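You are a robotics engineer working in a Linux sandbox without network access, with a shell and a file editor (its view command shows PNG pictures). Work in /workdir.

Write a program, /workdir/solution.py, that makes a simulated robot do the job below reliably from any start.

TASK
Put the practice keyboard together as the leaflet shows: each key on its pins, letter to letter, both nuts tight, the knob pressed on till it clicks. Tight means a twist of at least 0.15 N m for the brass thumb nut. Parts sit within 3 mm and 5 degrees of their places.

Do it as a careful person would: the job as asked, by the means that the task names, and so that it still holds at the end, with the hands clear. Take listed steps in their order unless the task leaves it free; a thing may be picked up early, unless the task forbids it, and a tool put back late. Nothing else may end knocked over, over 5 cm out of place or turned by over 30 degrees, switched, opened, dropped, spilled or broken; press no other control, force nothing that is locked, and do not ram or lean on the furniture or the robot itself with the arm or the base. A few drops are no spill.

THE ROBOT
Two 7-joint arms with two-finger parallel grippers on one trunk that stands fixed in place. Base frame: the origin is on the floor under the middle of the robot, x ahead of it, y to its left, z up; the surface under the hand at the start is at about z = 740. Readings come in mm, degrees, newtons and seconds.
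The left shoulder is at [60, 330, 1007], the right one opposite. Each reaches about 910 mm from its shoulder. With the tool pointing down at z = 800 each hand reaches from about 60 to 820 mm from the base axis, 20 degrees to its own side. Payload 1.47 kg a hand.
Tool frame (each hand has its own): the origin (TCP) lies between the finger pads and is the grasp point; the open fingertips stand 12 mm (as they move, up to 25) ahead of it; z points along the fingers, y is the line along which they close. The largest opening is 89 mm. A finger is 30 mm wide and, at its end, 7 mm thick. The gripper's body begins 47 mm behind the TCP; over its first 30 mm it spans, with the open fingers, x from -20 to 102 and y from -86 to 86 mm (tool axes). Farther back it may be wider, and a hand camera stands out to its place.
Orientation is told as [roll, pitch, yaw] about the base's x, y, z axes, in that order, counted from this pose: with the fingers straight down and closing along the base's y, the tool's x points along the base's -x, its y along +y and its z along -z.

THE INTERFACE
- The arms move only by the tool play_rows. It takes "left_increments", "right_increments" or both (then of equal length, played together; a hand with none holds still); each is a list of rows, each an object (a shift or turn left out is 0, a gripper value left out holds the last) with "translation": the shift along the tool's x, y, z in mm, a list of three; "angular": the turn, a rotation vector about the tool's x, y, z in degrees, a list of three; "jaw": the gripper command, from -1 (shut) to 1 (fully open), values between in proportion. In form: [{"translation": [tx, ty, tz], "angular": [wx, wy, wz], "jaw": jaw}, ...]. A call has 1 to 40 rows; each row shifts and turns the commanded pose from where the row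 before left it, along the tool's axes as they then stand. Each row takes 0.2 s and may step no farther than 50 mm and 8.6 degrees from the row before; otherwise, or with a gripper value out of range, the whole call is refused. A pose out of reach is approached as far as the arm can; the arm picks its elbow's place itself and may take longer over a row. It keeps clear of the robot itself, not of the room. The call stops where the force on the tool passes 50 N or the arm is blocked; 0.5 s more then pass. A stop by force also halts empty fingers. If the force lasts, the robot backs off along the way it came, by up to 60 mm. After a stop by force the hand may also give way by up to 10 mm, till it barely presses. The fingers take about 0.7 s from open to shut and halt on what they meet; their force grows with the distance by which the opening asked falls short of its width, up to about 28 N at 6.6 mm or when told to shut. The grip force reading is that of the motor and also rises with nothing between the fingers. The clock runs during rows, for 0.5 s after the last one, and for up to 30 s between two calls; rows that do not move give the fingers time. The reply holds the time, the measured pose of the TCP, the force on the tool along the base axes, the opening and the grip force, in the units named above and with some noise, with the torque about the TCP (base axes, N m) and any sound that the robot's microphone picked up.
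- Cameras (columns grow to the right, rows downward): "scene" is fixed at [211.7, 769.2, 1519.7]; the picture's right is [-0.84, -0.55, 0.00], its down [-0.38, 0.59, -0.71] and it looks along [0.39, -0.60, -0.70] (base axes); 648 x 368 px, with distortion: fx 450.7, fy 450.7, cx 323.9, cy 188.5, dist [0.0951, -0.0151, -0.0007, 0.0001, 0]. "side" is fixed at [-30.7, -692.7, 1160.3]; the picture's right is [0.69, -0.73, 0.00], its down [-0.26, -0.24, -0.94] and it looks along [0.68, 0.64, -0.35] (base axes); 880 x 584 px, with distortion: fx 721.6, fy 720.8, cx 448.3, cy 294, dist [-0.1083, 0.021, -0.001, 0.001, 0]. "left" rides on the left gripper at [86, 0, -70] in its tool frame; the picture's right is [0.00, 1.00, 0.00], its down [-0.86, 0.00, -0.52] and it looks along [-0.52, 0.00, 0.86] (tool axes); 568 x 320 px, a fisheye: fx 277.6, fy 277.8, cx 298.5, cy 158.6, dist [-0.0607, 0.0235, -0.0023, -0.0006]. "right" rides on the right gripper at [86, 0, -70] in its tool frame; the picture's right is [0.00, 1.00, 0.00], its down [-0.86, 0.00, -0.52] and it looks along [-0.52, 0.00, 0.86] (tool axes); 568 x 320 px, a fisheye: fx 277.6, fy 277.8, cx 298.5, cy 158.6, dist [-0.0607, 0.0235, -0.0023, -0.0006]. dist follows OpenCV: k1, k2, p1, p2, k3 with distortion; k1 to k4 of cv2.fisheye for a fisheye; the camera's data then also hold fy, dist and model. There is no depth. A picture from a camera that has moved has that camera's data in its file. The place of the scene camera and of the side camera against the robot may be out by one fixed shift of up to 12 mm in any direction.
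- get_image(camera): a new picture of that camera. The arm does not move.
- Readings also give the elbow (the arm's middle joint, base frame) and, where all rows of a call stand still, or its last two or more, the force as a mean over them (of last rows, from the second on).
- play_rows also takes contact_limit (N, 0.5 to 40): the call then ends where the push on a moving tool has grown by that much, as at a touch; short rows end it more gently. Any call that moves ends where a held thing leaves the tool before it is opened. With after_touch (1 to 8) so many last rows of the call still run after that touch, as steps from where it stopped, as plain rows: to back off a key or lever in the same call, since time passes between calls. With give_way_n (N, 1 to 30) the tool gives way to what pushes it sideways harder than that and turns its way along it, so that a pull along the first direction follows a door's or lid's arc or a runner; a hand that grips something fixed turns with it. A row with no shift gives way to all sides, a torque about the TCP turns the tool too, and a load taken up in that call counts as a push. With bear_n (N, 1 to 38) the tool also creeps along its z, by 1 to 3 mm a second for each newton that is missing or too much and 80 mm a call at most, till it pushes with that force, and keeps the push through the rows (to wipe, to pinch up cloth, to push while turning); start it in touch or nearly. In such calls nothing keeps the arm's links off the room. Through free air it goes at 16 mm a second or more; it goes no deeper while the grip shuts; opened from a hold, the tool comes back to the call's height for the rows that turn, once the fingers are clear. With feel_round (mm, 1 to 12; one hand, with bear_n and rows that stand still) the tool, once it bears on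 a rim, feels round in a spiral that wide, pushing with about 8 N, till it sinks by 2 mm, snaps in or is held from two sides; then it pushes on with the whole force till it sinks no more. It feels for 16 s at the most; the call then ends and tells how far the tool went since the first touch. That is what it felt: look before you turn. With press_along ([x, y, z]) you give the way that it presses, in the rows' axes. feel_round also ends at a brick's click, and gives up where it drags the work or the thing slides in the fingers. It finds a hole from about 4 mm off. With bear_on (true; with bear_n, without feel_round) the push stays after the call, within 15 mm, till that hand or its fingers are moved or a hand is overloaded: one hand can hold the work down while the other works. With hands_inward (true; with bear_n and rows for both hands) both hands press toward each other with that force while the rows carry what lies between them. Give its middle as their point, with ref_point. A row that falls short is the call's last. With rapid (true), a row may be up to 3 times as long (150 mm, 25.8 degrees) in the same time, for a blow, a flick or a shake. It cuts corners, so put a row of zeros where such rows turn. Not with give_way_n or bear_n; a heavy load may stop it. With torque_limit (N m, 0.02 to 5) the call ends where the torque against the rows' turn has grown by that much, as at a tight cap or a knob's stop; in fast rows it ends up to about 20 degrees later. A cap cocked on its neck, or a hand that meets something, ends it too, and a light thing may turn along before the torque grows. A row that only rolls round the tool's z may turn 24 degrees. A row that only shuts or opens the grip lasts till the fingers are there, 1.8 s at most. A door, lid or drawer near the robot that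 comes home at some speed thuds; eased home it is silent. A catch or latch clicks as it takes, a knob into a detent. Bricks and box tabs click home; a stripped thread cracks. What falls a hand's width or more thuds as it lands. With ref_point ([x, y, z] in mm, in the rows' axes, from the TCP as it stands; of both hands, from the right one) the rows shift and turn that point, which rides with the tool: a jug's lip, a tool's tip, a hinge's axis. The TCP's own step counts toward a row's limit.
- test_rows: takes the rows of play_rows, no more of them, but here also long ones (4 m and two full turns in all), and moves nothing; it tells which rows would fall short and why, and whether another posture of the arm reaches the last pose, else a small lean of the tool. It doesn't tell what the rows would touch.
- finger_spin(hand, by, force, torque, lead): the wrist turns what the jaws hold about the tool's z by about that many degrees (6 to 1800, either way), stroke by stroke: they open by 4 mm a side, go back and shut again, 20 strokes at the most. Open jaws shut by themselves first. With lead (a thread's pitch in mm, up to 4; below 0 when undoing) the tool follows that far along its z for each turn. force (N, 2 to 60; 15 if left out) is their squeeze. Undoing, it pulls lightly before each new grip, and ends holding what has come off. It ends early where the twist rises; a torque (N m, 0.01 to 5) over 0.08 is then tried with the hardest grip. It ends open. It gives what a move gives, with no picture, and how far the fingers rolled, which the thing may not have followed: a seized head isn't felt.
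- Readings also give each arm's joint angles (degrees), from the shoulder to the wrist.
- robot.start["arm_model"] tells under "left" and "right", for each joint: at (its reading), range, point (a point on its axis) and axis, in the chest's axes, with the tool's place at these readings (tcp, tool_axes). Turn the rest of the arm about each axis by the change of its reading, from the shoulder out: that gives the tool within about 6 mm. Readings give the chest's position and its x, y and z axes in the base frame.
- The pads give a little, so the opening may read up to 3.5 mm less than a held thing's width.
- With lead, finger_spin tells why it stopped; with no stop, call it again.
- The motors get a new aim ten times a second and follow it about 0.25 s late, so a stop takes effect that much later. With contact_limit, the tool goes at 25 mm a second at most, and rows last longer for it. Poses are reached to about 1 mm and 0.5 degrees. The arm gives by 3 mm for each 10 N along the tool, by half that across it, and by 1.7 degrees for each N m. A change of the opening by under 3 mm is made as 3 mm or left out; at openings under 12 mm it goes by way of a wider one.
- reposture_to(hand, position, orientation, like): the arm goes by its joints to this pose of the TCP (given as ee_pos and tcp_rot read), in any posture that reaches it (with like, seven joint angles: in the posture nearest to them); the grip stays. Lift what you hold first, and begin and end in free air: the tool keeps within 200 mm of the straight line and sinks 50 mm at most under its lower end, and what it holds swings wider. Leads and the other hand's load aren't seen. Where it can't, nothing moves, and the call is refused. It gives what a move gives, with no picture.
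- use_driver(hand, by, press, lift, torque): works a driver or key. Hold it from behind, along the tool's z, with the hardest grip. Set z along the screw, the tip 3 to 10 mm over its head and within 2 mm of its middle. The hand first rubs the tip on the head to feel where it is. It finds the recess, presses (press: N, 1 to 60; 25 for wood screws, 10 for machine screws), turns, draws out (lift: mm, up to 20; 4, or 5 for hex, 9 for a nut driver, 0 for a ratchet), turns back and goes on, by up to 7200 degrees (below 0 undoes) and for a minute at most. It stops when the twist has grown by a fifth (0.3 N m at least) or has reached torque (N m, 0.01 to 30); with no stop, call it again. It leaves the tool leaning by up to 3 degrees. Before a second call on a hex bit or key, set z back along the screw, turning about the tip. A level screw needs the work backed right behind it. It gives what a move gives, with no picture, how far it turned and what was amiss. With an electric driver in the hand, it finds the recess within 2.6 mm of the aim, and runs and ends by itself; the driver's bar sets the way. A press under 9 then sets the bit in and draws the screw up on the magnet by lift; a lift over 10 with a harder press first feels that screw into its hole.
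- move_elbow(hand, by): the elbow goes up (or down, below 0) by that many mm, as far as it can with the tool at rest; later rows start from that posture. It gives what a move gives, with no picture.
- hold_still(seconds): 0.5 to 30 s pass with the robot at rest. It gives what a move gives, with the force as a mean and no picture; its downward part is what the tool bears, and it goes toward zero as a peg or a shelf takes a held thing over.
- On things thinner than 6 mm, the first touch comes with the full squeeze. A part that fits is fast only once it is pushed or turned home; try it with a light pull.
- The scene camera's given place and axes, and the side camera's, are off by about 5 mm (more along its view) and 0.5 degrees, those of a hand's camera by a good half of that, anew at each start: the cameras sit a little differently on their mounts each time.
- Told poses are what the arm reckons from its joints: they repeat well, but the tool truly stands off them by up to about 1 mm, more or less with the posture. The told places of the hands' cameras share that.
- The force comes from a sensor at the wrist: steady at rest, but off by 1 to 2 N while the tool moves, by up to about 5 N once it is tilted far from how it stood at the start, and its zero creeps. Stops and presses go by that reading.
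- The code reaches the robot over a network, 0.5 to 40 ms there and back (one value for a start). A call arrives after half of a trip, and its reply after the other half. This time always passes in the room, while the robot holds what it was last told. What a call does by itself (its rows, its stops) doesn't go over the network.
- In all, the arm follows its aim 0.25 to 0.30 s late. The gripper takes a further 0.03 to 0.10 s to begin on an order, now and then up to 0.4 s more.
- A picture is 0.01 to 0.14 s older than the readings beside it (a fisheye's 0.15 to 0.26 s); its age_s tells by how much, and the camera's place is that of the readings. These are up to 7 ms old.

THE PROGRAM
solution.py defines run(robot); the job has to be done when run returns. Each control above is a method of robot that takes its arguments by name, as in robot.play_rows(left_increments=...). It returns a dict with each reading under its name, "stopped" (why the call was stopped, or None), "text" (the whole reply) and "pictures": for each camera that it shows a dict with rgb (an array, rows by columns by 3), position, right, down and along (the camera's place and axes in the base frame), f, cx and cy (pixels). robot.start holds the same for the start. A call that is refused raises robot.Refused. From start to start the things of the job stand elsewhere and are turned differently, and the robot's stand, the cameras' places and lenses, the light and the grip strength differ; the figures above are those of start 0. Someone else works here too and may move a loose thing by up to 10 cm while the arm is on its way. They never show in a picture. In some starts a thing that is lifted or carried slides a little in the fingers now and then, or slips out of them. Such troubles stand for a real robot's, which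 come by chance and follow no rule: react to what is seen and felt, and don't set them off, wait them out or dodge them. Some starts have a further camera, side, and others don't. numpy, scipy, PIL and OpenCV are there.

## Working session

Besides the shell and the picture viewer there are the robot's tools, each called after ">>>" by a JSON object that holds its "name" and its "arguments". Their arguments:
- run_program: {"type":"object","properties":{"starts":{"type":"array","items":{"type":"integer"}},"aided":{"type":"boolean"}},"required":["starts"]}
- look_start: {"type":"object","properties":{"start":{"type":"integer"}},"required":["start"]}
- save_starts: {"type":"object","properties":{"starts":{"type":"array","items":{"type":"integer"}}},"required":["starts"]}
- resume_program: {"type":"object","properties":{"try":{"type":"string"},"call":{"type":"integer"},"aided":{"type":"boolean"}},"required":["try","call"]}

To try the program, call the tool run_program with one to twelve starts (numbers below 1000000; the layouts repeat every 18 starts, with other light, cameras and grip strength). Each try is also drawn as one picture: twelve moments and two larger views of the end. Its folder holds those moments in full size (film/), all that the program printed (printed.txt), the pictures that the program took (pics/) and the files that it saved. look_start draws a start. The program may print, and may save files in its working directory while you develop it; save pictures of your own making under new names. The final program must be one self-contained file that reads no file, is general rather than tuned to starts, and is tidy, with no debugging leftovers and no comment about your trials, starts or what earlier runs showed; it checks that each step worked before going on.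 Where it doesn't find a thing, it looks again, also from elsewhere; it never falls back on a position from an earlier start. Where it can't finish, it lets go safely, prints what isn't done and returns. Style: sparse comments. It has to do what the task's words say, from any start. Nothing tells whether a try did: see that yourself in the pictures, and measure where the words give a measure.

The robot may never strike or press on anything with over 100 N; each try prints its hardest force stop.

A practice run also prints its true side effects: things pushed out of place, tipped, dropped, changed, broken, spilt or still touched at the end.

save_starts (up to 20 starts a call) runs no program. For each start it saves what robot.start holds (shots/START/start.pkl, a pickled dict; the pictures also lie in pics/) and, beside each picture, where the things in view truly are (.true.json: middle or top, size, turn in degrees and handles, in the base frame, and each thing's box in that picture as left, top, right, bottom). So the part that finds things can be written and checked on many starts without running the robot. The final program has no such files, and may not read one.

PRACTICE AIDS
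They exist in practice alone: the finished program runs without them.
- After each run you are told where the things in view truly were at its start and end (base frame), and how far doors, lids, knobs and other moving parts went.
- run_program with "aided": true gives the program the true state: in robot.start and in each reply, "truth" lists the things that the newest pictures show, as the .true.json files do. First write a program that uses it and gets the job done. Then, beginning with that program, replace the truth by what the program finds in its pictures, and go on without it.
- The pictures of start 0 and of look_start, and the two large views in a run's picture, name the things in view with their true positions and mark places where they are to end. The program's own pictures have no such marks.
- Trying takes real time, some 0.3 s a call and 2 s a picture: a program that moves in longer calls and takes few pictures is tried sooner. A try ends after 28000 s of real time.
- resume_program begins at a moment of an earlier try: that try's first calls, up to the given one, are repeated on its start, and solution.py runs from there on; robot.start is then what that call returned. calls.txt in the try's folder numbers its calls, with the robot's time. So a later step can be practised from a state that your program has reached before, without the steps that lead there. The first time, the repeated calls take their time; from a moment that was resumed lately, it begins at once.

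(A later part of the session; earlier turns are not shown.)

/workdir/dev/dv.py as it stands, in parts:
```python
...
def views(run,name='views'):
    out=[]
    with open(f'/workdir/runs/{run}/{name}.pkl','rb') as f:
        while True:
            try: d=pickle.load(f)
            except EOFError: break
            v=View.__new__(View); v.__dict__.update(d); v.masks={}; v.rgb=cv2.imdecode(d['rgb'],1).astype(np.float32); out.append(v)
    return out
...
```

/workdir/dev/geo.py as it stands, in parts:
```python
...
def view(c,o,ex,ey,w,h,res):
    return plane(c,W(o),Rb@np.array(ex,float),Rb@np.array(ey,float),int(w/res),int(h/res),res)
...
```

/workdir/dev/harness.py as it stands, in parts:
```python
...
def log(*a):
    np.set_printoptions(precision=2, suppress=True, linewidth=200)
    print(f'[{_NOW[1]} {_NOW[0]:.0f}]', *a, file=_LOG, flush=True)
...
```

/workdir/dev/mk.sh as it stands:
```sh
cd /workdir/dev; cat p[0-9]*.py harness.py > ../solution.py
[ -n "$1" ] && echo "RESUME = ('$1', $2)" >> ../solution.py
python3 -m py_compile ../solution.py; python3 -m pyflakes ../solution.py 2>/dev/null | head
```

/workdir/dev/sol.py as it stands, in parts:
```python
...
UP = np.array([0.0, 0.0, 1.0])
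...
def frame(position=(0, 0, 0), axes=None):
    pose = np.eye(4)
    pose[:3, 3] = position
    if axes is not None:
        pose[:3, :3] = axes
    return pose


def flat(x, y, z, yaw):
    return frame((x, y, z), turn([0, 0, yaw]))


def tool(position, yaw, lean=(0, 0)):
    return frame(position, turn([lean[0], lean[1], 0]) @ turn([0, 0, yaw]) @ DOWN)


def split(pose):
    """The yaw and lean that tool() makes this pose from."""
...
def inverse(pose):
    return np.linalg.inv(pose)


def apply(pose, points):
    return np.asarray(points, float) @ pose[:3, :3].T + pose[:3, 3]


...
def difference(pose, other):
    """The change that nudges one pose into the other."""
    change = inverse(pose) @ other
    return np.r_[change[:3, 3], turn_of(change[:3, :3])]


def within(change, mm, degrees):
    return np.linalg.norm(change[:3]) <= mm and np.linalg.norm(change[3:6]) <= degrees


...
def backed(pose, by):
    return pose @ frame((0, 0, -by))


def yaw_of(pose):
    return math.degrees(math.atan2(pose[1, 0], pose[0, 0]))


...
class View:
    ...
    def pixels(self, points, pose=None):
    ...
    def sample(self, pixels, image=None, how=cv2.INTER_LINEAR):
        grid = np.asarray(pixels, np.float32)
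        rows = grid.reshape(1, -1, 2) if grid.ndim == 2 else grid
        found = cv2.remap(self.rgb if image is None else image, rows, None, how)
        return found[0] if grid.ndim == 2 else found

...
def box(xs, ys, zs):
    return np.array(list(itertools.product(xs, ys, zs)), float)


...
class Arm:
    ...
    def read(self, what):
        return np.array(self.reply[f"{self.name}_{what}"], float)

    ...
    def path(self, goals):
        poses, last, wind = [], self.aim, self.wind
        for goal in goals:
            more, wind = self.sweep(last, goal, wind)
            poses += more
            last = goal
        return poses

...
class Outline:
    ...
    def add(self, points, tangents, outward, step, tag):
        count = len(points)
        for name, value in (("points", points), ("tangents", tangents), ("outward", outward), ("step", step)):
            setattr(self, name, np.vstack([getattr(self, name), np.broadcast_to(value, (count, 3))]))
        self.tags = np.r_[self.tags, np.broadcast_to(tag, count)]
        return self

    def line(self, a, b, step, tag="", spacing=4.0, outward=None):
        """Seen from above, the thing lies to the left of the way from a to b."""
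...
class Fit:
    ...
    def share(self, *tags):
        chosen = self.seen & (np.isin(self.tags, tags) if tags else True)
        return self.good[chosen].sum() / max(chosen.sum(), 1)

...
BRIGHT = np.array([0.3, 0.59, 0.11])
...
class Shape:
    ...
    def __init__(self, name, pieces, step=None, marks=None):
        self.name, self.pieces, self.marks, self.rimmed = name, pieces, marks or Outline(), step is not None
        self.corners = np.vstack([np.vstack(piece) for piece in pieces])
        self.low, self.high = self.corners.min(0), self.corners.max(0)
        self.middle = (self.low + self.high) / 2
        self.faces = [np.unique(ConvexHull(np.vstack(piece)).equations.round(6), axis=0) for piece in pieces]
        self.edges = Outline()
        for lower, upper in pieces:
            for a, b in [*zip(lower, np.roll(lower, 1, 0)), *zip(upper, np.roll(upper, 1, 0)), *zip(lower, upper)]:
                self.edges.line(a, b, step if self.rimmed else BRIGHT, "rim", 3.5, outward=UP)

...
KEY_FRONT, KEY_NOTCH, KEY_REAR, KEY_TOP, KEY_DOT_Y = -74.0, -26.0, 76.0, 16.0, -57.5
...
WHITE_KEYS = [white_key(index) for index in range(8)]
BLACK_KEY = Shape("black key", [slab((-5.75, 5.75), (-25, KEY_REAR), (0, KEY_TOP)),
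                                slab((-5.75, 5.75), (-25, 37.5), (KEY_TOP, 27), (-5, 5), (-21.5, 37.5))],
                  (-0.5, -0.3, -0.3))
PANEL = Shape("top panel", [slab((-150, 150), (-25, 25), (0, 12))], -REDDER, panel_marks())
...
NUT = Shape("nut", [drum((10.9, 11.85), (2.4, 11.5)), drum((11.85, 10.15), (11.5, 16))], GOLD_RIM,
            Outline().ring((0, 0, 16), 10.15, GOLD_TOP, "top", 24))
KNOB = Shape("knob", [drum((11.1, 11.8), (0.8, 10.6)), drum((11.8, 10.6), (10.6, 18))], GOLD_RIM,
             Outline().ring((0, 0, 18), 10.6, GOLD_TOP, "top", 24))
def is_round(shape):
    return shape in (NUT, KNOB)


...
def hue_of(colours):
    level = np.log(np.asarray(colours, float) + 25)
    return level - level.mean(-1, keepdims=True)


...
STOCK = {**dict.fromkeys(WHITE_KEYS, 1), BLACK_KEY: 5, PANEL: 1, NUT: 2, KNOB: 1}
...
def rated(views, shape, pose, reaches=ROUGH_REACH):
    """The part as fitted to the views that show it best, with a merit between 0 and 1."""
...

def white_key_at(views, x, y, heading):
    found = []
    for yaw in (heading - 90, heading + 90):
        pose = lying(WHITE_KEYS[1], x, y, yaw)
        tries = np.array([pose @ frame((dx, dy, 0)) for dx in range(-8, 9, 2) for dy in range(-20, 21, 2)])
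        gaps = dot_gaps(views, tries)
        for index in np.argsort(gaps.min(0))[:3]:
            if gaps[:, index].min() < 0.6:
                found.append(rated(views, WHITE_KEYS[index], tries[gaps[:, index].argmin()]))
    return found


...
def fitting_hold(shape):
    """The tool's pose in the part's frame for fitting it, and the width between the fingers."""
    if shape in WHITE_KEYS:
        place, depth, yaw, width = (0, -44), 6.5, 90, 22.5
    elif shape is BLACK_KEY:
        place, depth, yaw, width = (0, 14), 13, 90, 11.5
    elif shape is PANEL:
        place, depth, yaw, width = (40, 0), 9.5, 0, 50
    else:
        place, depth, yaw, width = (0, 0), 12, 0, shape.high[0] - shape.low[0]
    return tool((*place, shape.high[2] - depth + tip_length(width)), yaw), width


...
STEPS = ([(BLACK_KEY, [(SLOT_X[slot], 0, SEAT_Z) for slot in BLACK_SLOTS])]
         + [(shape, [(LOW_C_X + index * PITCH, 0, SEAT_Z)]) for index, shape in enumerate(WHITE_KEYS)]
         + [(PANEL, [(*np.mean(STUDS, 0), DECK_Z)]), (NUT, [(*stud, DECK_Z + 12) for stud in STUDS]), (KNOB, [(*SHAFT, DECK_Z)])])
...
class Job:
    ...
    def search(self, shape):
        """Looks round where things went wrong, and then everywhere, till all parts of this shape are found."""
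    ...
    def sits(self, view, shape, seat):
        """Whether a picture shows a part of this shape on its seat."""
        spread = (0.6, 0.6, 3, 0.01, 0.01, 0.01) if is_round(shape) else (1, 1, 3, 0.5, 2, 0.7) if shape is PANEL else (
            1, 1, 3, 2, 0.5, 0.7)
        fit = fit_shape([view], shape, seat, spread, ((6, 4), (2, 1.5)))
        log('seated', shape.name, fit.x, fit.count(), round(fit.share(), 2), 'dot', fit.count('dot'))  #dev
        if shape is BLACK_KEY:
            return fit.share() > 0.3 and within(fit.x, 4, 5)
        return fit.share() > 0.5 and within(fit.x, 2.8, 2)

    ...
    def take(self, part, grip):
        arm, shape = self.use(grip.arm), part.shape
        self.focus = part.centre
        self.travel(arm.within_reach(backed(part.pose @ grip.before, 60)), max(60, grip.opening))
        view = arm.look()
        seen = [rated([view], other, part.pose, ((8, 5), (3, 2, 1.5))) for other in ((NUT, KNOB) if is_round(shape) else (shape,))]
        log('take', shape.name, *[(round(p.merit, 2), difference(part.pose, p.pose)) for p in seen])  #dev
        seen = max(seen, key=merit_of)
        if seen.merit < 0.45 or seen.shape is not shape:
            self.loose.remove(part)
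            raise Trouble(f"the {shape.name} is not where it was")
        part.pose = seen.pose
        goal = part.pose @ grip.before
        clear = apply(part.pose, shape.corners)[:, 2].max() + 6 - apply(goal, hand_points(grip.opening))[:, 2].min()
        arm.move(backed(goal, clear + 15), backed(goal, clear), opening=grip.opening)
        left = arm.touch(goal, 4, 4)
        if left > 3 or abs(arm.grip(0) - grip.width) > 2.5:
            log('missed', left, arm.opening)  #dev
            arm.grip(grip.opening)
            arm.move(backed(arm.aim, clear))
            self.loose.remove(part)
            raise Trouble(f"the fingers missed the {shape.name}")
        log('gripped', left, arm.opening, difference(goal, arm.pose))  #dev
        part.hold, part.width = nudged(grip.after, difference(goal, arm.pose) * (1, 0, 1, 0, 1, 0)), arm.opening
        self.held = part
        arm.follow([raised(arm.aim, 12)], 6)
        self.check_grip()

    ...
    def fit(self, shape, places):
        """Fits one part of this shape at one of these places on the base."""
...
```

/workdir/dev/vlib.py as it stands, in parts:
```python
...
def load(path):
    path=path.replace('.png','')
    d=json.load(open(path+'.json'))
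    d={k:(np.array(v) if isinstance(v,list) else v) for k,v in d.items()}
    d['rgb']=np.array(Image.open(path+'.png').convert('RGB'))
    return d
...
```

View /tmp/a.png

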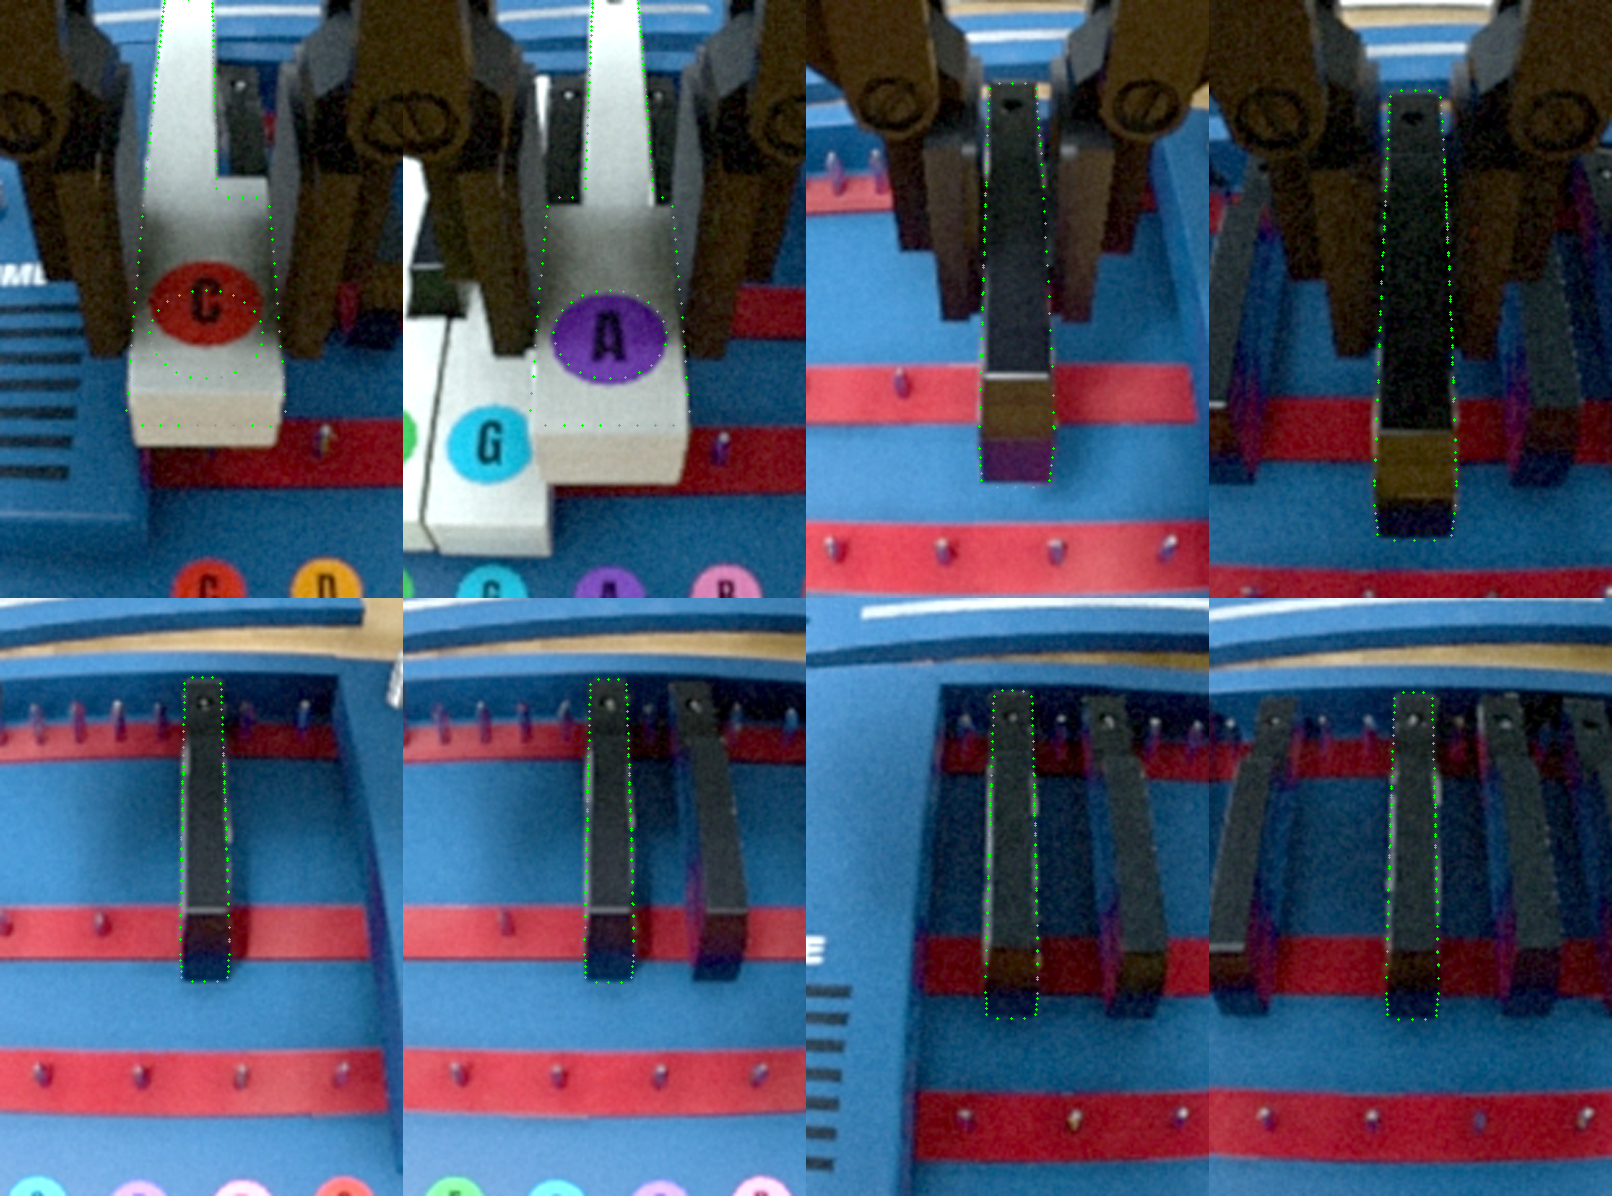

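```bash
cd /workdir/dev; python3 - <<'E'
s=open('p3_parts.py').read()
s=s.replace('''                self.edges.line(a, b, step if self.rimmed else BRIGHT, "rim", 3.5, outward=UP)''','''                spacing = 1.5 if 8 < math.dist(a[:2], b[:2]) < 15 else 3.5
                self.edges.line(a, b, step if self.rimmed else BRIGHT, "rim", spacing, outward=UP)''')
s=s.replace('''def white_key_at(''','''def refound(view, shape, pose):
    """The part in a close view, wherever near this pose it lies."""
    shifts = ([(x, y, 0) for x, y in ((0, 0), (5, 0), (-5, 0), (0, 5), (0, -5))] if is_round(shape) else
              [(along, 0, 0) if shape is PANEL else (0, along, 0) for along in (0, 6, -6, 13, -13)])
    return max((rated([view], shape, pose @ frame(shift), ((8, 5), (3, 2, 1.5))) for shift in shifts), key=merit_of)


def white_key_at(''')
open('p3_parts.py','w').write(s)
s=open('p5_job.py').read()
s=s.replace("seen = [rated([view], other, part.pose, ((8, 5), (3, 2, 1.5))) for other in","seen = [refound(view, other, part.pose) for other in")
s=s.replace('''        spread = (0.6, 0.6, 3, 0.01, 0.01, 0.01) if is_round(shape) else (1, 1, 3, 0.5, 2, 0.7) if shape is PANEL else (
            1, 1, 3, 2, 0.5, 0.7)
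''','''        if shape is BLACK_KEY:
            top = np.vstack([box((-2.5, 2.5), np.linspace(-18, 34, 10), (27,)), box((-3, 3), (56, 72), (KEY_TOP,))])
            grey = np.linalg.norm(hue_of(view.sample(view.pixels(apply(seat, top)))), axis=1)
            log('seated black', np.percentile(grey, (50, 85, 100)))  #dev
            return (grey < 0.3).mean() > 0.8
        spread = (0.6, 0.6, 3, 0.01, 0.01, 0.01) if is_round(shape) else (1, 1, 3, 0.5, 2, 0.7) if shape is PANEL else (
            1, 1, 3, 2, 0.5, 0.7)
''')
s=s.replace('''        if shape is BLACK_KEY:
            return fit.share() > 0.3 and within(fit.x, 4, 5)
        return fit.share() > 0.5 and within(fit.x, 2.8, 2)
''','''        return fit.share() > 0.5 and within(fit.x, 2.8, 2) and (shape not in WHITE_KEYS or fit.share("dot") > 0.5)
''')
open('p5_job.py','w').write(s)
E
cat > /tmp/c.py <<'E'
import sys; sys.path.insert(0,'/workdir/dev')
from dv import *
import sol,re
class R: pass
r=R(); r.start=pickle.load(open(f'/workdir/shots/0/start.pkl','rb'))
SH={s.name:s for s in STOCK}
for run in ('008_start0','010_start1','010_start7'):
  V=views(run); job=Job(r); job.base=flat(624,38.2,740,-90)
  L=open(f'/workdir/runs/{run}/log.txt').read().split('\n'); cur=None; shape=None; fetch=False
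  for l in L:
    m=re.search(r'view (\d+)',l)
    if m: cur=V[int(m[1])]
    if '] fetch' in l: fetch=True
    m=re.search(r'\] take (.*?) \[',l)
    if m:
        shape=SH[m[1]]
        if fetch: fetch=False; continue
        pose=backed(cur.tool,-60)@inverse(fitting_hold(shape)[0]); pose=flat(*pose[:2,3],740,yaw_of(pose))
        out=[]
        for d in (0,-9,-4,4,9):
            p=refound(cur,shape,pose@frame((d,0,0) if shape is PANEL else (0,d*(.6 if is_round(shape) else 1),0))); out.append(f'{difference(pose,p.pose)[:2]}{p.merit:.2f}')
        if is_round(shape): out.append(f'other {refound(cur,NUT if shape is KNOB else KNOB,pose).merit:.2f}')
        print(shape.name,*out)
    if '] held' in l: x=apply(inverse(job.base),cur.tool[:3,3])[0]
    if '] seated' in l and shape is BLACK_KEY:
        sol.log=lambda *a: print('  ',*a)
        place=min(dict(STEPS)[shape],key=lambda q:abs(q[0]-x))
        print(job.sits(cur,shape,job.base@frame(place)),job.sits(cur,shape,job.base@frame(np.add(place,(6,0,0)))))
E
python3 /tmp/c.py
```

```text
black key [1.45 0.56]0.75 [1.45 0.57]0.75 [1.45 0.56]0.75 [1.45 0.57]0.75 [1.45 0.56]0.75
   seated black [0.12 0.13 0.14]
   seated black [0.17 0.61 0.67]
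True False
black key [ 0.14 -0.3 ]0.70 [ 0.14 -0.29]0.70 [ 0.14 -0.29]0.70 [ 0.14 -0.29]0.70 [ 0.14 -0.28]0.70
   seated black [0.1  0.13 0.15]
   seated black [0.15 0.41 0.56]
True False
black key [ 0.02 -0.87]0.64 [ 0.02 -0.87]0.64 [ 0.02 -0.87]0.64 [ 0.02 -0.87]0.64 [ 0.02 -0.87]0.64
   seated black [0.1  0.13 0.14]
   seated black [0.2  0.67 0.77]
True False
black key [-0.81  0.3 ]0.72 [-0.82  0.24]0.73 [-0.82  0.29]0.72 [-0.82  0.24]0.73 [-0.82  0.29]0.72
   seated black [0.13 0.15 0.18]
   seated black [0.18 0.36 0.41]
True False
black key [ 0.24 -0.5 ]0.84 [ 0.25 -0.5 ]0.84 [ 0.24 -0.49]0.84 [ 0.24 -0.5 ]0.84 [ 0.25 -0.5 ]0.84
   seated black [0.12 0.15 0.17]
   seated black [0.15 0.34 0.42]
True False
low C [-1.46  8.76]0.91 [-1.46  8.76]0.91 [-1.46  8.76]0.91 [-1.46  8.76]0.91 [-1.46  8.75]0.91
D [ 0.28 -0.18]0.96 [ 0.28 -0.17]0.96 [ 0.28 -0.17]0.96 [ 0.28 -0.17]0.96 [ 0.28 -0.17]0.96
E [ 0.02 -0.02]0.98 [ 0.02 -0.01]0.98 [ 0.02 -0.02]0.98 [ 0.02 -0.01]0.98 [ 0.02 -0.02]0.98
F [ 0.41 -0.39]0.96 [ 0.41 -0.39]0.96 [ 0.41 -0.39]0.96 [ 0.41 -0.39]0.96 [ 0.41 -0.38]0.96
G [-0.04  1.5 ]0.95 [-0.04  1.49]0.95 [-0.04  1.5 ]0.95 [-0.03  1.49]0.95 [-0.04  1.5 ]0.95
A [-0.17 -0.65]0.95 [-0.17 -0.65]0.95 [-0.17 -0.65]0.95 [-0.17 -0.65]0.95 [-0.17 -0.66]0.95
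B [-0.18  0.57]0.13 [-0.18  0.57]0.13 [-0.18  0.57]0.13 [-0.18  0.57]0.13 [-0.18  0.57]0.13
top panel [1.33 0.02]0.99 [1.31 0.02]0.99 [1.3  0.02]0.99 [1.31 0.02]0.99 [1.31 0.02]0.99
nut [-0.21  1.75]0.90 [-0.21  1.74]0.90 [-0.19  1.74]0.91 [-0.23  1.75]0.90 [-0.21  1.75]0.90 other 0.51
nut [-0.2   0.55]0.97 [-0.21  0.56]0.97 [-0.2   0.55]0.97 [-0.2   0.56]0.97 [-0.21  0.57]0.97 other 0.53
knob [-0.6   0.59]0.92 [-0.59  0.6 ]0.93 [-0.6  0.6]0.93 [-0.61  0.62]0.91 [-0.6  0.6]0.91 other 0.57
top panel [ 0.63 -0.15]0.95 [ 0.65 -0.16]0.95 [ 0.65 -0.16]0.95 [ 0.69 -0.16]0.95 [ 0.65 -0.16]0.95
nut [-1.01 -1.33]0.96 [-0.99 -1.33]0.96 [-0.99 -1.34]0.96 [-0.99 -1.34]0.96 [-1.01 -1.35]0.96 other 0.50
nut [-0.87 -0.25]0.67 [-0.87 -0.22]0.67 [-0.88 -0.22]0.67 [-0.94 -0.22]0.68 [-0.86 -0.24]0.69 other 0.51
knob [-0.86  0.33]0.94 [-0.83  0.35]0.94 [-0.85  0.34]0.93 [-0.84  0.34]0.94 [-0.85  0.34]0.94 other 0.59
```

```bash
cd /workdir/dev; sh mk.sh
```

```text
(no output)
```

>>> {"name": "run_program", "arguments": {"starts": [2,3]}}

```text
start 2: the program ran to its end; ended at 1256 s after 763 calls; force stops 0; side effects: kb knob is still touched; picture: runs/011_start2/film.png
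truly, at the start (base frame, mm): low c piano key middle [855.0, 506.0, 748.0], turned -109.0 degrees; black piano key middle [549.0, 573.0, 753.0], turned -87.0 degrees; note d piano key middle [606.0, -228.0, 748.0], turned 95.0 degrees; black piano key middle [733.0, -268.0, 753.0], turned -37.0 degrees; note e piano key middle [536.0, 494.0, 748.0], turned -76.0 degrees; note f piano key middle [848.0, -180.0, 748.0], turned -103.0 degrees; black piano key middle [431.0, -257.0, 753.0], turned 166.0 degrees; note g piano key middle [400.0, 385.0, 748.0], turned -79.0 degrees; black piano key middle [576.0, 378.0, 753.0], turned -57.0 degrees; note a piano key middle [352.0, 64.0, 748.0], turned 172.0 degrees; black piano key middle [576.0, -103.0, 753.0], turned 87.0 degrees; note b piano key middle [723.0, 415.0, 748.0], turned -93.0 degrees; high c piano key middle [380.0, 227.0, 748.0], turned 32.0 degrees; top panel middle [719.0, 194.0, 746.0], turned -87.0 degrees; brass thumb nut middle [765.0, -120.0, 748.0], turned 81.0 degrees; brass thumb nut middle [665.0, -138.0, 748.0], turned -54.0 degrees
truly, at the end (base frame, mm): low c piano key middle [573.0, 198.0, 770.0], turned -90.0 degrees; black piano key middle [597.0, 119.0, 775.0], turned -90.0 degrees; note d piano key middle [573.0, 175.0, 770.0], turned -90.0 degrees; black piano key middle [598.0, 189.0, 775.0], turned -90.0 degrees; note e piano key middle [573.0, 151.0, 770.0], turned -90.0 degrees; note f piano key middle [573.0, 127.0, 770.0], turned -90.0 degrees; black piano key middle [598.0, 93.0, 775.0], turned -90.0 degrees; note g piano key middle [573.0, 105.0, 770.0], turned -90.0 degrees; black piano key middle [597.0, 160.0, 775.0], turned -90.0 degrees; note a piano key middle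 [573.0, 81.0, 770.0], turned -90.0 degrees; black piano key middle [598.0, 66.0, 775.0], turned -90.0 degrees; note b piano key middle [573.0, 58.0, 770.0], turned -90.0 degrees; high c piano key middle [574.0, 34.0, 770.0], turned -91.0 degrees; top panel middle [638.0, 140.0, 785.0], turned -90.0 degrees; brass thumb nut middle [594.0, 275.0, 787.0], turned -14.0 degrees; brass thumb nut middle [637.0, 4.0, 799.0], turned -53.0 degrees
Not done: the knob did not go down

start 3: the program ran to its end; ended at 279 s after 209 calls; force stops 0; side effects: kb black5 is still touched; picture: runs/011_start3/film.png
truly, at the start (base frame, mm): low c piano key middle [685.0, 343.0, 748.0], turned -83.0 degrees; black piano key middle [539.0, 337.0, 753.0], turned -75.0 degrees; note d piano key middle [477.0, -147.0, 748.0], turned 69.0 degrees; black piano key middle [741.0, -321.0, 753.0], turned -138.0 degrees; note e piano key middle [511.0, 387.0, 748.0], turned -89.0 degrees; note f piano key middle [762.0, -154.0, 748.0], turned -71.0 degrees; black piano key middle [345.0, -188.0, 753.0], turned 31.0 degrees; note g piano key middle [370.0, 250.0, 748.0], turned 67.0 degrees; black piano key middle [572.0, 433.0, 753.0], turned -77.0 degrees; note a piano key middle [778.0, -235.0, 748.0], turned -94.0 degrees; black piano key middle [481.0, -318.0, 753.0], turned -102.0 degrees; note b piano key middle [832.0, 456.0, 748.0], turned 129.0 degrees; high c piano key middle [705.0, 295.0, 748.0], turned -90.0 degrees; top panel middle [740.0, 112.0, 746.0], turned -82.0 degrees; brass thumb nut middle [619.0, -206.0, 748.0], turned 20.0 degrees; brass thumb nut middle [706.0, -83.0, 748.0], turned 163.0 degrees
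truly, at the end (base frame, mm): low c piano key middle [685.0, 343.0, 748.0], turned -83.0 degrees; black piano key middle [539.0, 337.0, 753.0], turned -75.0 degrees; note d piano key middle [477.0, -147.0, 748.0], turned 69.0 degrees; black piano key middle [599.0, 15.0, 775.0], turned -90.0 degrees; note e piano key middle [511.0, 387.0, 748.0], turned -89.0 degrees; note f piano key middle [762.0, -154.0, 748.0], turned -71.0 degrees; black piano key middle [345.0, -188.0, 753.0], turned 31.0 degrees; note g piano key middle [370.0, 250.0, 748.0], turned 67.0 degrees; black piano key middle [572.0, 433.0, 753.0], turned -77.0 degrees; note a piano key middle [778.0, -235.0, 748.0], turned -94.0 degrees; black piano key middle [325.0, -342.0, 1064.0], turned 62.0 degrees; note b piano key middle [832.0, 456.0, 748.0], turned 129.0 degrees; high c piano key middle [705.0, 295.0, 748.0], turned -90.0 degrees; top panel middle [740.0, 112.0, 746.0], turned -82.0 degrees; brass thumb nut middle [619.0, -206.0, 748.0], turned 20.0 degrees; brass thumb nut middle [706.0, -83.0, 748.0], turned 163.0 degrees
Not done: the black key did not go down
```

```bash
cd /workdir/runs; grep -vE "view|checkpoint" 011_start3/log.txt | cut -c1-170 | head -90
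```

```text
[10 14] cal [ 2.31  1.39 -0.47 -0.2  -0.22  0.24 -1.12  1.83 -0.09 -0.41] [574.83  87.73 739.91] -90.26 0.98
[38 51] cal [-0.14 -2.02 -0.45 -0.09  0.19  0.42 -0.87 -1.69 -0.06 -0.35] [574.55  87.87 739.94] -90.1 0.97
[50 66] parts 12 G[370. 250.]0.99 D[ 477. -148.]0.98 high C[706. 294.]0.97 B[833. 456.]0.96 low C[686. 342.]0.96 E[512. 387.]0.96 knob[488. 486.]0.94 black key[ 482. -319
[50 66] plan black key [ 741.94 -321.38  753.11] right 13 27.5
[53 83] take black key (np.float64(0.75), array([ 0.35, -0.04, -0.45, -0.  , -0.  , -0.17]))
[56 87] gripped 0.0 12.0 [-0.31  0.99 -0.01  0.    0.1  -0.32]
[60 93] held [ 0.27  0.01 -0.38 -0.09 -0.32  0.04] 47 0.78 dot 0 12.0
[60 93] base [-0.02 -0.07 -0.2  -0.    0.    0.03] 122 65 0 0.98 [0.04 0.03 0.02]
[65 100] down 0.0 (0, -0.6, 0) [-0.41 -0.07  0.54  0.2  -0.2  -0.07] [0.2 0.2 0.6]
[70 104] base [-0.01 -0.31 -0.55  0.    0.    0.01] 122 70 0 0.97 [0.04 0.03 0.02]
[70 104] seated black [0.17 0.19 0.2 ]
[70 104] plan black key [ 481.85 -318.54  753.37] right 17 27.5
[73 108] take black key (np.float64(0.59), array([ 0.19, -0.3 , -0.14, -0.  ,  0.  ,  0.41]))
[76 112] gripped 0.0 12.0 [-0.44 -0.21  1.06 -0.1  -0.    0.03]
[80 118] held [-1.35 -0.21 -0.48 -0.35  3.19  0.41] 41 0.73 dot 0 12.0
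[80 118] TROUBLE the black key has shifted in the fingers [562.7  42.2 831.5]
[83 125] laid 3.0289097345601013 12.0
[91 133] parts 2 black key[ 345. -187.]1.00 G[370. 250.]0.99 D[ 477. -148.]0.97 high C[706. 294.]0.97 B[833. 456.]0.96 low C[686. 342.]0.96 E[512. 387.]0.96 F[ 762. -155.
[91 133] plan black key [ 604.11 -120.12  753.58] right 14 27.5
[94 148] take black key (np.float64(0.62), array([ 0.23,  0.2 , -0.05, -0.  ,  0.  , -0.07]))
[97 152] gripped 0.0 12.0 [ 0.29  0.39 -0.24 -0.1   0.   -0.14]
[101 162] held [ 0.3   0.02 -0.38 -0.15  0.83  0.14] 40 0.82 dot 0 12.0
[101 162] base [-0.11  0.   -0.36  0.    0.    0.01] 123 70 0 0.98 [0.04 0.03 0.02]
[106 168] down 16.3 (0, -0.6, 0) [ -0.08  -0.05 -16.33   0.1    0.3    0.15] [-0.1  0.1  0.5]
[112 173] down 16.1 (0, -1.4, 0) [ -0.88   0.45 -15.93  -0.3   -0.     0.15] [-0.1 -0.1  0.4]
[118 178] down 14.4 (0.7, -0.7, 0) [ -1.19  -0.55 -14.73  -0.1   -0.7    0.15] [ 3.2 -0.1  1.1]
[124 184] down 14.8 (-0.7, -0.7, 0) [ -0.48  -0.25 -15.53   0.3   -0.3   -0.35] [0.  0.  0.2]
[127 187] down 15.5 (0, -0.7, 0.5) [  0.21   0.13 -15.73  -0.1   -0.3    0.15] [ 0.1 -0.1  1. ]
[133 192] down 15.4 (0, -0.7, -0.5) [ -0.28   0.37 -15.83   0.1   -0.     0.05] [-0.2  0.1  0.1]
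[137 195] down 15.4 (0, 0.4, 0) [ -0.08   0.15 -15.33   0.1   -0.1    0.05] [ 0.6 -0.2  0.2]
[143 200] down 15.3 (0, -2.2, 0) [ -0.08   0.35 -15.33   0.1   -0.4    0.05] [-0.2  0.   0.4]
[144 201] TROUBLE the black key did not go down [585.1  41.8 819.1]
[147 209] laid 3.6274789830715695 12.0
[155 216] parts 2 black key[ 345. -187.]1.00 G[370. 250.]0.99 D[ 477. -148.]0.98 F[ 762. -154.]0.98 high C[706. 294.]0.97 B[833. 456.]0.96 low C[686. 342.]0.96 E[512. 387
[155 216] plan black key [ 604.99 -120.61  753.56] right 6 27.5
[158 227] take black key (np.float64(0.78), array([-0.62,  4.62,  0.19,  0.  ,  0.  ,  1.15]))
[161 230] gripped 0.0 12.0 [ 0.12 -0.46  0.29 -0.    0.    0.16]
[165 236] held [ 2.07 -0.68 -0.43 -0.11  0.83  0.24] 47 0.69 dot 0 12.0
[165 236] base [-0.29  0.24 -0.45  0.    0.    0.01] 123 70 0 0.98 [0.04 0.03 0.02]
[170 242] down 15.1 (0, -0.6, 0) [ -0.47   0.36 -15.95  -0.1   -0.4    0.25] [-0.1 -0.2  0.4]
[176 247] down 15.8 (0, -1.4, 0) [ -0.57   0.36 -16.05  -0.1   -0.1   -0.34] [0.  0.1 0.7]
[182 252] down 16.5 (0.7, -0.7, 0) [ -0.37   0.46 -16.25   0.3    0.1   -0.35] [0.3 0.4 1. ]
[188 257] down 16.6 (-0.7, -0.7, 0) [ -0.77   0.66 -16.25   0.2   -0.    -0.04] [-0.2 -0.2  0.9]
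[191 260] down 15.3 (0, -0.7, 0.5) [ -0.37   0.54 -16.15   0.1   -0.    -0.04] [0.2 0.1 0.9]
[197 266] down 16.1 (0, -0.7, -0.5) [ -0.87  -0.12 -15.95  -0.2   -0.2   -0.05] [-0.3 -0.2  1.1]
[203 271] down 15.9 (0, 0.4, 0) [ -0.27   0.36 -16.15   0.2    0.2   -0.05] [ 0.2 -0.2  0.5]
[207 274] down 15.5 (0, -2.2, 0) [  0.43  -0.25 -15.95  -0.2   -0.1   -0.04] [-0.2 -0.1  0.8]
[208 275] TROUBLE the black key did not go down [585.1  42.5 819.6]
[209 279] real 534.5717554092407 cpu 40.014088808
```

```bash
cd /workdir/runs; grep -E "TROUBLE|NOT|fetch|MISS|missed|travel|down [0-9][0-9.]* \((-|0\.|0, [^-]|0, -1|0, -2|0, -0.7)" 011_start2/log.txt | cut -c1-170 | head -40; echo; awk '/plan top panel/{f=1} f' 011_start2/log.txt | grep -vE "checkpoint" | cut -c1-170 | head -100
```

```text
[72 124] down 12.7 (0, -1.4, 0) [ -0.61  -0.38 -11.06   0.    -0.2    0.07] [ 4.4 -0.6 -0.1]
[78 130] down 0.0 (0.7, -0.7, 0) [-0.19  0.12 -0.86  0.1   0.    0.07] [ 0.1 -0.1  0.8]
[145 230] down 10.6 (0, -1.4, 0) [-1.16  0.99 -9.89  0.   -0.4   0.19] [ 5.  -2.1 -1.2]
[151 236] down 1.8 (0.7, -0.7, 0) [-0.29  0.19 -1.69 -0.1  -0.3   0.19] [1.8 0.8 0. ]
[156 240] fetch black key right 29 [ 0.   25.   27.63] (89.99999999999999, array([ 0., -0.])) [ 578. -120.  740.] -30
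[187 299] fetch low C left 60 [  0.   -69.    30.79] (-89.99999999999999, array([16.,  0.])) [458. 336. 740.] -60
[225 358] missed 0.0 0.0
[227 360] TROUBLE the fingers missed the D [ 649.8 -221.8  789. ]
[255 409] down 8.8 (0, -1.4, 0) [-0.17  0.4  -8.76 -0.6   0.15 -0.05] [0.1 0.  0.7]
[261 414] down 0.0 (0.7, -0.7, 0) [-0.05 -0.8   0.24 -0.5   0.25 -0.05] [-0.2 -0.1  0.5]
[266 418] fetch E left 31 [ 4.7  -4.   27.67] (-89.99999999999999, array([ 0., -0.])) [434. -24. 740.] -150
[299 478] fetch F right 41 [ -0.   -51.    30.79] (89.99999999999999, array([16., -0.])) [626. -72. 740.] -90
[331 522] fetch G left 28 [-1.68 -4.   27.65] (-89.99999999999999, array([ 0., -0.])) [434. -48. 740.] -150
[365 583] down 4.4 (0, -1.4, 0) [-1.21 -0.19 -4.05 -0.1  -0.01 -0.1 ] [ 3.8  0.3 -0.2]
[368 586] down 0.9 (0.7, -0.7, 0) [-0.61  0.01 -1.15  0.2   0.09 -0.1 ] [ 2.3 -0.3  0.1]
[453 722] down 8.7 (0, 0, 0) [-0.5  -0.07 -8.58 -0.   -0.04 -0.25] [ 0.5 -0.2 -0.7]
[459 727] down 11.5 (0, 0, 0) [ -0.69   0.03 -10.98   0.     0.26  -0.25] [ 0.9 -3.5 -0.9]
[482 762] down 5.1 (0, 0, 0) [-0.1  -0.03 -5.59 -0.1   0.2   0.07] [-0.7 -0.6 -0.3]
[488 905] fetch nut right 49 [-2.43 -0.65 29.44] (-165.00000000000003, array([ 2.07, -7.73])) [602. -72. 740.] 30
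[488 905] travel right 308 4 [ 755.26 -122.72  828.72]
[495 923] travel right 232 2 [600.2  -73.8  783.15]
[515 958] down 5.7 (0, 0, 0) [ 0.01 -0.4  -7.46  0.2  -0.11 -0.09] [ 0.1 -0.6  0.9]
[520 988] NOT SEATED
[535 1014] down 10.1 (0, 0, 0) [ -0.37   0.17 -10.22   0.3    0.     0.06] [ 0.7 -0.2  0.7]
[585 1058] TROUBLE the knob did not go down [577.8 249.1 824.3]
[612 1099] down 10.0 (0, 0, 0) [  0.03   0.79 -10.19   0.1   -0.    -0.21] [ 0.4 -0.3  0.8]
[673 1152] TROUBLE the knob did not go down [578.7 251.2 823.8]
[700 1194] down 8.4 (0, 0, 0) [-1.19 -0.06 -9.53  0.    0.2  -0.14] [-0.1  0.2  0. ]
[761 1246] TROUBLE the knob did not go down [578.2 250.6 824. ]

[436 694] plan top panel [719.25 195.13 744.98] left 61 58
[440 706] view 63 left
[440 706] take top panel (np.float64(0.98), array([ 0.92,  1.37,  1.8 , -0.  , -0.  , -0.03]))
[443 710] gripped 0.0 49.9 [-0.62 -0.17 -0.65  0.2   0.2   0.22]
[447 716] view 64 left
[447 716] held [ 1.6  -0.51  0.18  0.   -0.11  0.28] 146 0.91 dot 0 49.9
[447 716] base [ 0.46  0.55  0.65 -0.   -0.   -0.24] 196 0 0 0.95 [0.09 0.1  0.04]
[453 722] down 8.7 (0, 0, 0) [-0.5  -0.07 -8.58 -0.   -0.04 -0.25] [ 0.5 -0.2 -0.7]
[459 727] down 11.5 (0, 0, 0) [ -0.69   0.03 -10.98   0.     0.26  -0.25] [ 0.9 -3.5 -0.9]
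[463 732] down 0.0 (1, 0, 0) [ 0.28  0.53  0.52  0.1   0.06 -0.05] [0.3 0.1 0. ]
[468 743] view 65 left
[468 743] base [-0.24 -0.52  0.36 -0.    0.    0.24] 319 70 0 1.0 [0.04 0.03 0.02]
[468 743] seated top panel [ 0.12  2.3   0.37 -1.34  0.21  0.32] 207 0.76 dot 0
[468 743] plan nut [ 664.3 -136.9  749. ] right 25 39.7
[472 750] view 66 right
[472 750] take nut (np.float64(0.73), array([ 0.61, -0.58, -0.11, -0.  , -0.  ,  0.26])) (np.float64(0.54), array([-1.43, -0.63, -0.02, -0.  , -0.  ,  0.22]))
[475 754] gripped 0.0 23.7 [-0.66  0.87 -0.41 -0.4  -0.1  -0.23]
[479 758] view 67 right
[479 758] held [ 0.36  0.15 -0.33  0.01 -0.   -0.  ] 33 0.87 dot 0 23.7
[479 758] base [ 1.88 -1.72  0.43  0.   -0.    0.59] 0 0 79 1.0 [0.15 0.22 0.05]
[482 762] down 5.1 (0, 0, 0) [-0.1  -0.03 -5.59 -0.1   0.2   0.07] [-0.7 -0.6 -0.3]
[483 823] spun [  0.78   0.51  -3.3   -0.63  -0.55 -69.73] 35.5 None [':', '1190.0', 'strokes:', '7']
[484 898] spun [  0.63  -0.78  -0.3    0.21   1.11 128.37] 35.5 the twist at the wrist rose to the torque asked for [':', '953.0', 'strokes:', '8', 'stopped:', 'the', 'tw
[488 905] view 68 right
[488 905] base [ 1.72 -0.31  1.68  0.    0.   -0.11] 59 1 112 0.98 [0.14 0.06 0.03]
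[488 905] seated nut [ 0.01  2.08 -0.65  0.    0.    0.  ] 50 0.81 dot 0
[488 905] plan nut [ 765.79 -120.03  749.06] left 1047 39.7
[488 905] fetch nut right 49 [-2.43 -0.65 29.44] (-165.00000000000003, array([ 2.07, -7.73])) [602. -72. 740.] 30
[488 905] travel right 308 4 [ 755.26 -122.72  828.72]
[491 918] view 69 right
[491 918] take nut (np.float64(0.86), array([-0.66,  0.76, -0.11, -0.  , -0.  , -0.06])) (np.float64(0.5), array([ 0.83,  0.97, -0.02, -0.  ,  0.  ,  0.06]))
[494 922] gripped 0.0 23.7 [-0.06  0.11  0.28 -0.1   0.1  -0.02]
[495 923] travel right 232 2 [600.2  -73.8  783.15]
[497 928] laid 2.84602554455887 23.7
[499 930] plan nut [602.  -72.  749.2] left 32 39.7
[503 944] view 70 left
[503 944] take nut (np.float64(0.93), array([ 1.26,  2.22, -0.04,  0.  ,  0.  ,  0.04])) (np.float64(0.55), array([-0.8 ,  1.99, -0.04,  0.  , -0.  , -0.61]))
[506 947] gripped 0.0 23.7 [ 1.46 -1.75  1.15  0.2   0.3   0.04]
[510 954] view 71 left
[510 954] held [ 0.21 -0.18  0.09 -0.    0.01 -0.  ] 32 0.86 dot 0 23.7
[510 954] base [-5.76  2.39  1.83  0.    0.   -0.15] 196 60 85 0.88 [0.11 0.04 0.03]
[515 958] down 5.7 (0, 0, 0) [ 0.01 -0.4  -7.46  0.2  -0.11 -0.09] [ 0.1 -0.6  0.9]
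[516 980] spun [ -0.83  -0.62  -4.86  -0.24   0.07 130.01] 0.0 the grip shut on nothing [':', '310.0', 'strokes:', '2', 'stopped:', 'the', 'grip', 'shut', 'on', 'nothing'
[520 988] view 72 left
[520 988] base [ 1.5  -0.7   2.1   0.    0.   -0.12] 0 14 110 0.97 [0.18 0.11 0.04]
[520 988] seated nut [-0.04 -0.15 -1.85  0.   -0.   -0.  ] 2 0.03 dot 0
[520 988] NOT SEATED
[520 988] plan knob [665.32 531.05 749.11] left 10 39.6
[524 1000] view 73 left
[524 1000] take knob (np.float64(0.5), array([ 2.38,  1.5 ,  0.06, -0.  ,  0.  ,  0.05])) (np.float64(0.87), array([ 0.3 ,  1.36,  0.21, -0.  ,  0.  ,  0.12]))
[527 1004] gripped 0.0 23.0 [-0.28  0.49 -0.58  0.   -0.1   0.14]
[531 1010] view 74 left
[531 1010] held [-0.39 -0.04  0.56 -0.01  0.    0.  ] 25 0.74 dot 0 23.0
[531 1010] base [ 0.29  0.68  0.83 -0.    0.    0.07] 288 70 0 0.88 [0.13 0.04 0.02]
[535 1014] down 10.1 (0, 0, 0) [ -0.37   0.17 -10.22   0.3    0.     0.06] [ 0.7 -0.2  0.7]
[538 1016] down 10.2 (np.float64(1.2), np.float64(0.0), 0) [ 0.09  0.49 -9.92 -0.2   0.1   0.06] [ 0.6 -0.5  1.4]
[544 1022] down 9.3 (np.float64(0.37082039324993693), np.float64(1.141267819554184), 0) [ -0.03  -0.02 -10.02   0.3    0.     0.06] [ 0.8 -0.6  1.1]
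[547 1025] down 9.7 (np.float64(-0.9708203932499367), np.float64(0.7053423027509679), 0) [-0.54  0.05 -9.72 -0.2   0.1   0.06] [ 0.9 -0.3  1.2]
[552 1029] down 9.2 (np.float64(-0.9708203932499371), np.float64(-0.7053423027509677), 0) [-0.62  0.12 -9.72  0.3   0.    0.06] [ 0.6 -0.7  0.5]
[558 1034] down 9.6 (np.float64(0.37082039324993665), np.float64(-1.1412678195541843), 0) [ 0.06  0.82 -9.72  0.1  -0.1  -0.04] [0.5 0.  0.8]
[564 1039] down 9.7 (np.float64(2.4), np.float64(0.0), 0) [ 0.99 -0.03 -9.73  0.2  -0.   -0.04] [ 0.3 -0.4  0. ]
[567 1042] down 10.6 (np.float64(0.7416407864998739), np.float64(2.282535639108368), 0) [  0.01   0.65 -10.52   0.2   -0.    -0.04] [ 0.9 -0.7  0.5]
[572 1047] down 10.4 (np.float64(-1.9416407864998735), np.float64(1.4106846055019358), 0) [  0.27  -0.19 -10.12   0.1   -0.1   -0.04] [ 0.4 -0.5  0.5]
[578 1052] down 9.0 (np.float64(-1.9416407864998741), np.float64(-1.4106846055019353), 0) [-0.32  0.43 -9.32 -0.4  -0.3  -0.04] [ 1.2 -0.2  1.4]
[584 1057] down 9.0 (np.float64(0.7416407864998733), np.float64(-2.2825356391083687), 0) [-0.05  0.74 -9.82  0.2   0.2  -0.04] [0.7 0.1 0.5]
[585 1058] TROUBLE the knob did not go down [577.8 249.1 824.3]
[588 1066] laid 2.7237233697857173 23.0
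[594 1080] view 75 left
[597 1082] view 76 left
[597 1082] parts 2 knob[578. 361.]0.98 
[597 1082] plan knob [578.4  360.96 749.28] left 4 39.6
[600 1086] view 77 left
[600 1086] take knob (np.float64(0.56), array([ 1.29,  0.24,  0.02,  0.  ,  0.  , -0.19])) (np.float64(0.97), array([-0.77,  0.26,  0.21, -0.  ,  0.  , -0.45]))
[603 1090] gripped 0.0 23.0 [ 0.15 -0.26 -0.11 -0.   -0.1  -0.15]
[607 1094] view 78 left
[607 1094] held [-0.59 -0.32  0.28  0.    0.   -0.  ] 25 0.78 dot 0 23.0
[607 1094] base [-1.21 -0.69  1.73  0.    0.    0.03] 96 70 82 0.88 [0.08 0.05 0.02]
[612 1099] down 10.0 (0, 0, 0) [  0.03   0.79 -10.19   0.1   -0.    -0.21] [ 0.4 -0.3  0.8]
[618 1104] down 10.4 (np.float64(1.2), np.float64(0.0), 0) [ -0.18  -0.52 -10.19  -0.2   -0.    -0.01] [0.3 0.1 0.3]
[624 1110] down 9.7 (np.float64(0.37082039324993693), np.float64(1.141267819554184), 0) [ -0.37  -0.56 -10.09  -0.2   -0.    -0.01] [ 0.7 -0.5  0.4]
[630 1115] down 10.3 (np.float64(-0.9708203932499367), np.float64(0.7053423027509679), 0) [-0.84  0.11 -9.89 -0.3  -0.   -0.01] [0.7 0.  0.5]
[636 1120] down 9.8 (np.float64(-0.9708203932499371), np.float64(-0.7053423027509677), 0) [ -0.15   0.88 -10.19   0.4   -0.1   -0.01] [0.4 0.  0.3]
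[642 1125] down 9.8 (np.float64(0.37082039324993665), np.float64(-1.1412678195541843), 0) [ -0.43  -0.36 -10.19  -0.3    0.1   -0.01] [0.4 0.  0.8]
[648 1130] down 10.5 (np.float64(2.4), np.float64(0.0), 0) [  0.22  -0.21 -10.29   0.1   -0.    -0.01] [0.2 0.1 0.6]
[654 1135] down 10.5 (np.float64(0.7416407864998739), np.float64(2.282535639108368), 0) [  0.17   0.   -10.79   0.1   -0.    -0.01] [ 0.3 -0.1  0.7]
[660 1140] down 9.8 (np.float64(-1.9416407864998735), np.float64(1.4106846055019358), 0) [ -0.6   -0.48 -10.19   0.1   -0.    -0.01] [0.6 0.1 1.1]
[666 1146] down 10.2 (np.float64(-1.9416407864998741), np.float64(-1.4106846055019353), 0) [  0.13   0.36 -10.09   0.1   -0.    -0.01] [ 0.2 -0.5  0.4]
[672 1151] down 9.9 (np.float64(0.7416407864998733), np.float64(-2.2825356391083687), 0) [ -0.77   0.7  -10.09   0.1   -0.    -0.01] [ 0.2 -0.2  0.5]
[673 1152] TROUBLE the knob did not go down [578.7 251.2 823.8]
[676 1161] laid 3.0894696586832433 23.0
[681 1165] view 79 left
[684 1168] view 80 left
[684 1168] parts 2 knob[579. 360.]0.97 
[684 1168] plan knob [579.32 360.08 749.28] left 4 39.6
[688 1180] view 81 left
[688 1180] take knob (np.float64(0.5), array([ 1.94,  0.35,  0.06,  0.  ,  0.  , -0.24])) (np.float64(0.9), array([-0.07,  0.34,  0.15,  0.  ,  0.  , -0.  ]))
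[691 1184] gripped 0.0 24.0 [ 0.22  0.64  0.03  0.1   0.1  -0.17]
[695 1189] view 82 left
[695 1189] held [-0.49 -0.32  0.15 -0.    0.   -0.  ] 28 0.74 dot 0 24.0
[695 1189] base [ 1.06  0.65  0.62  0.    0.   -0.03] 290 70 0 0.88 [0.14 0.03 0.02]
```

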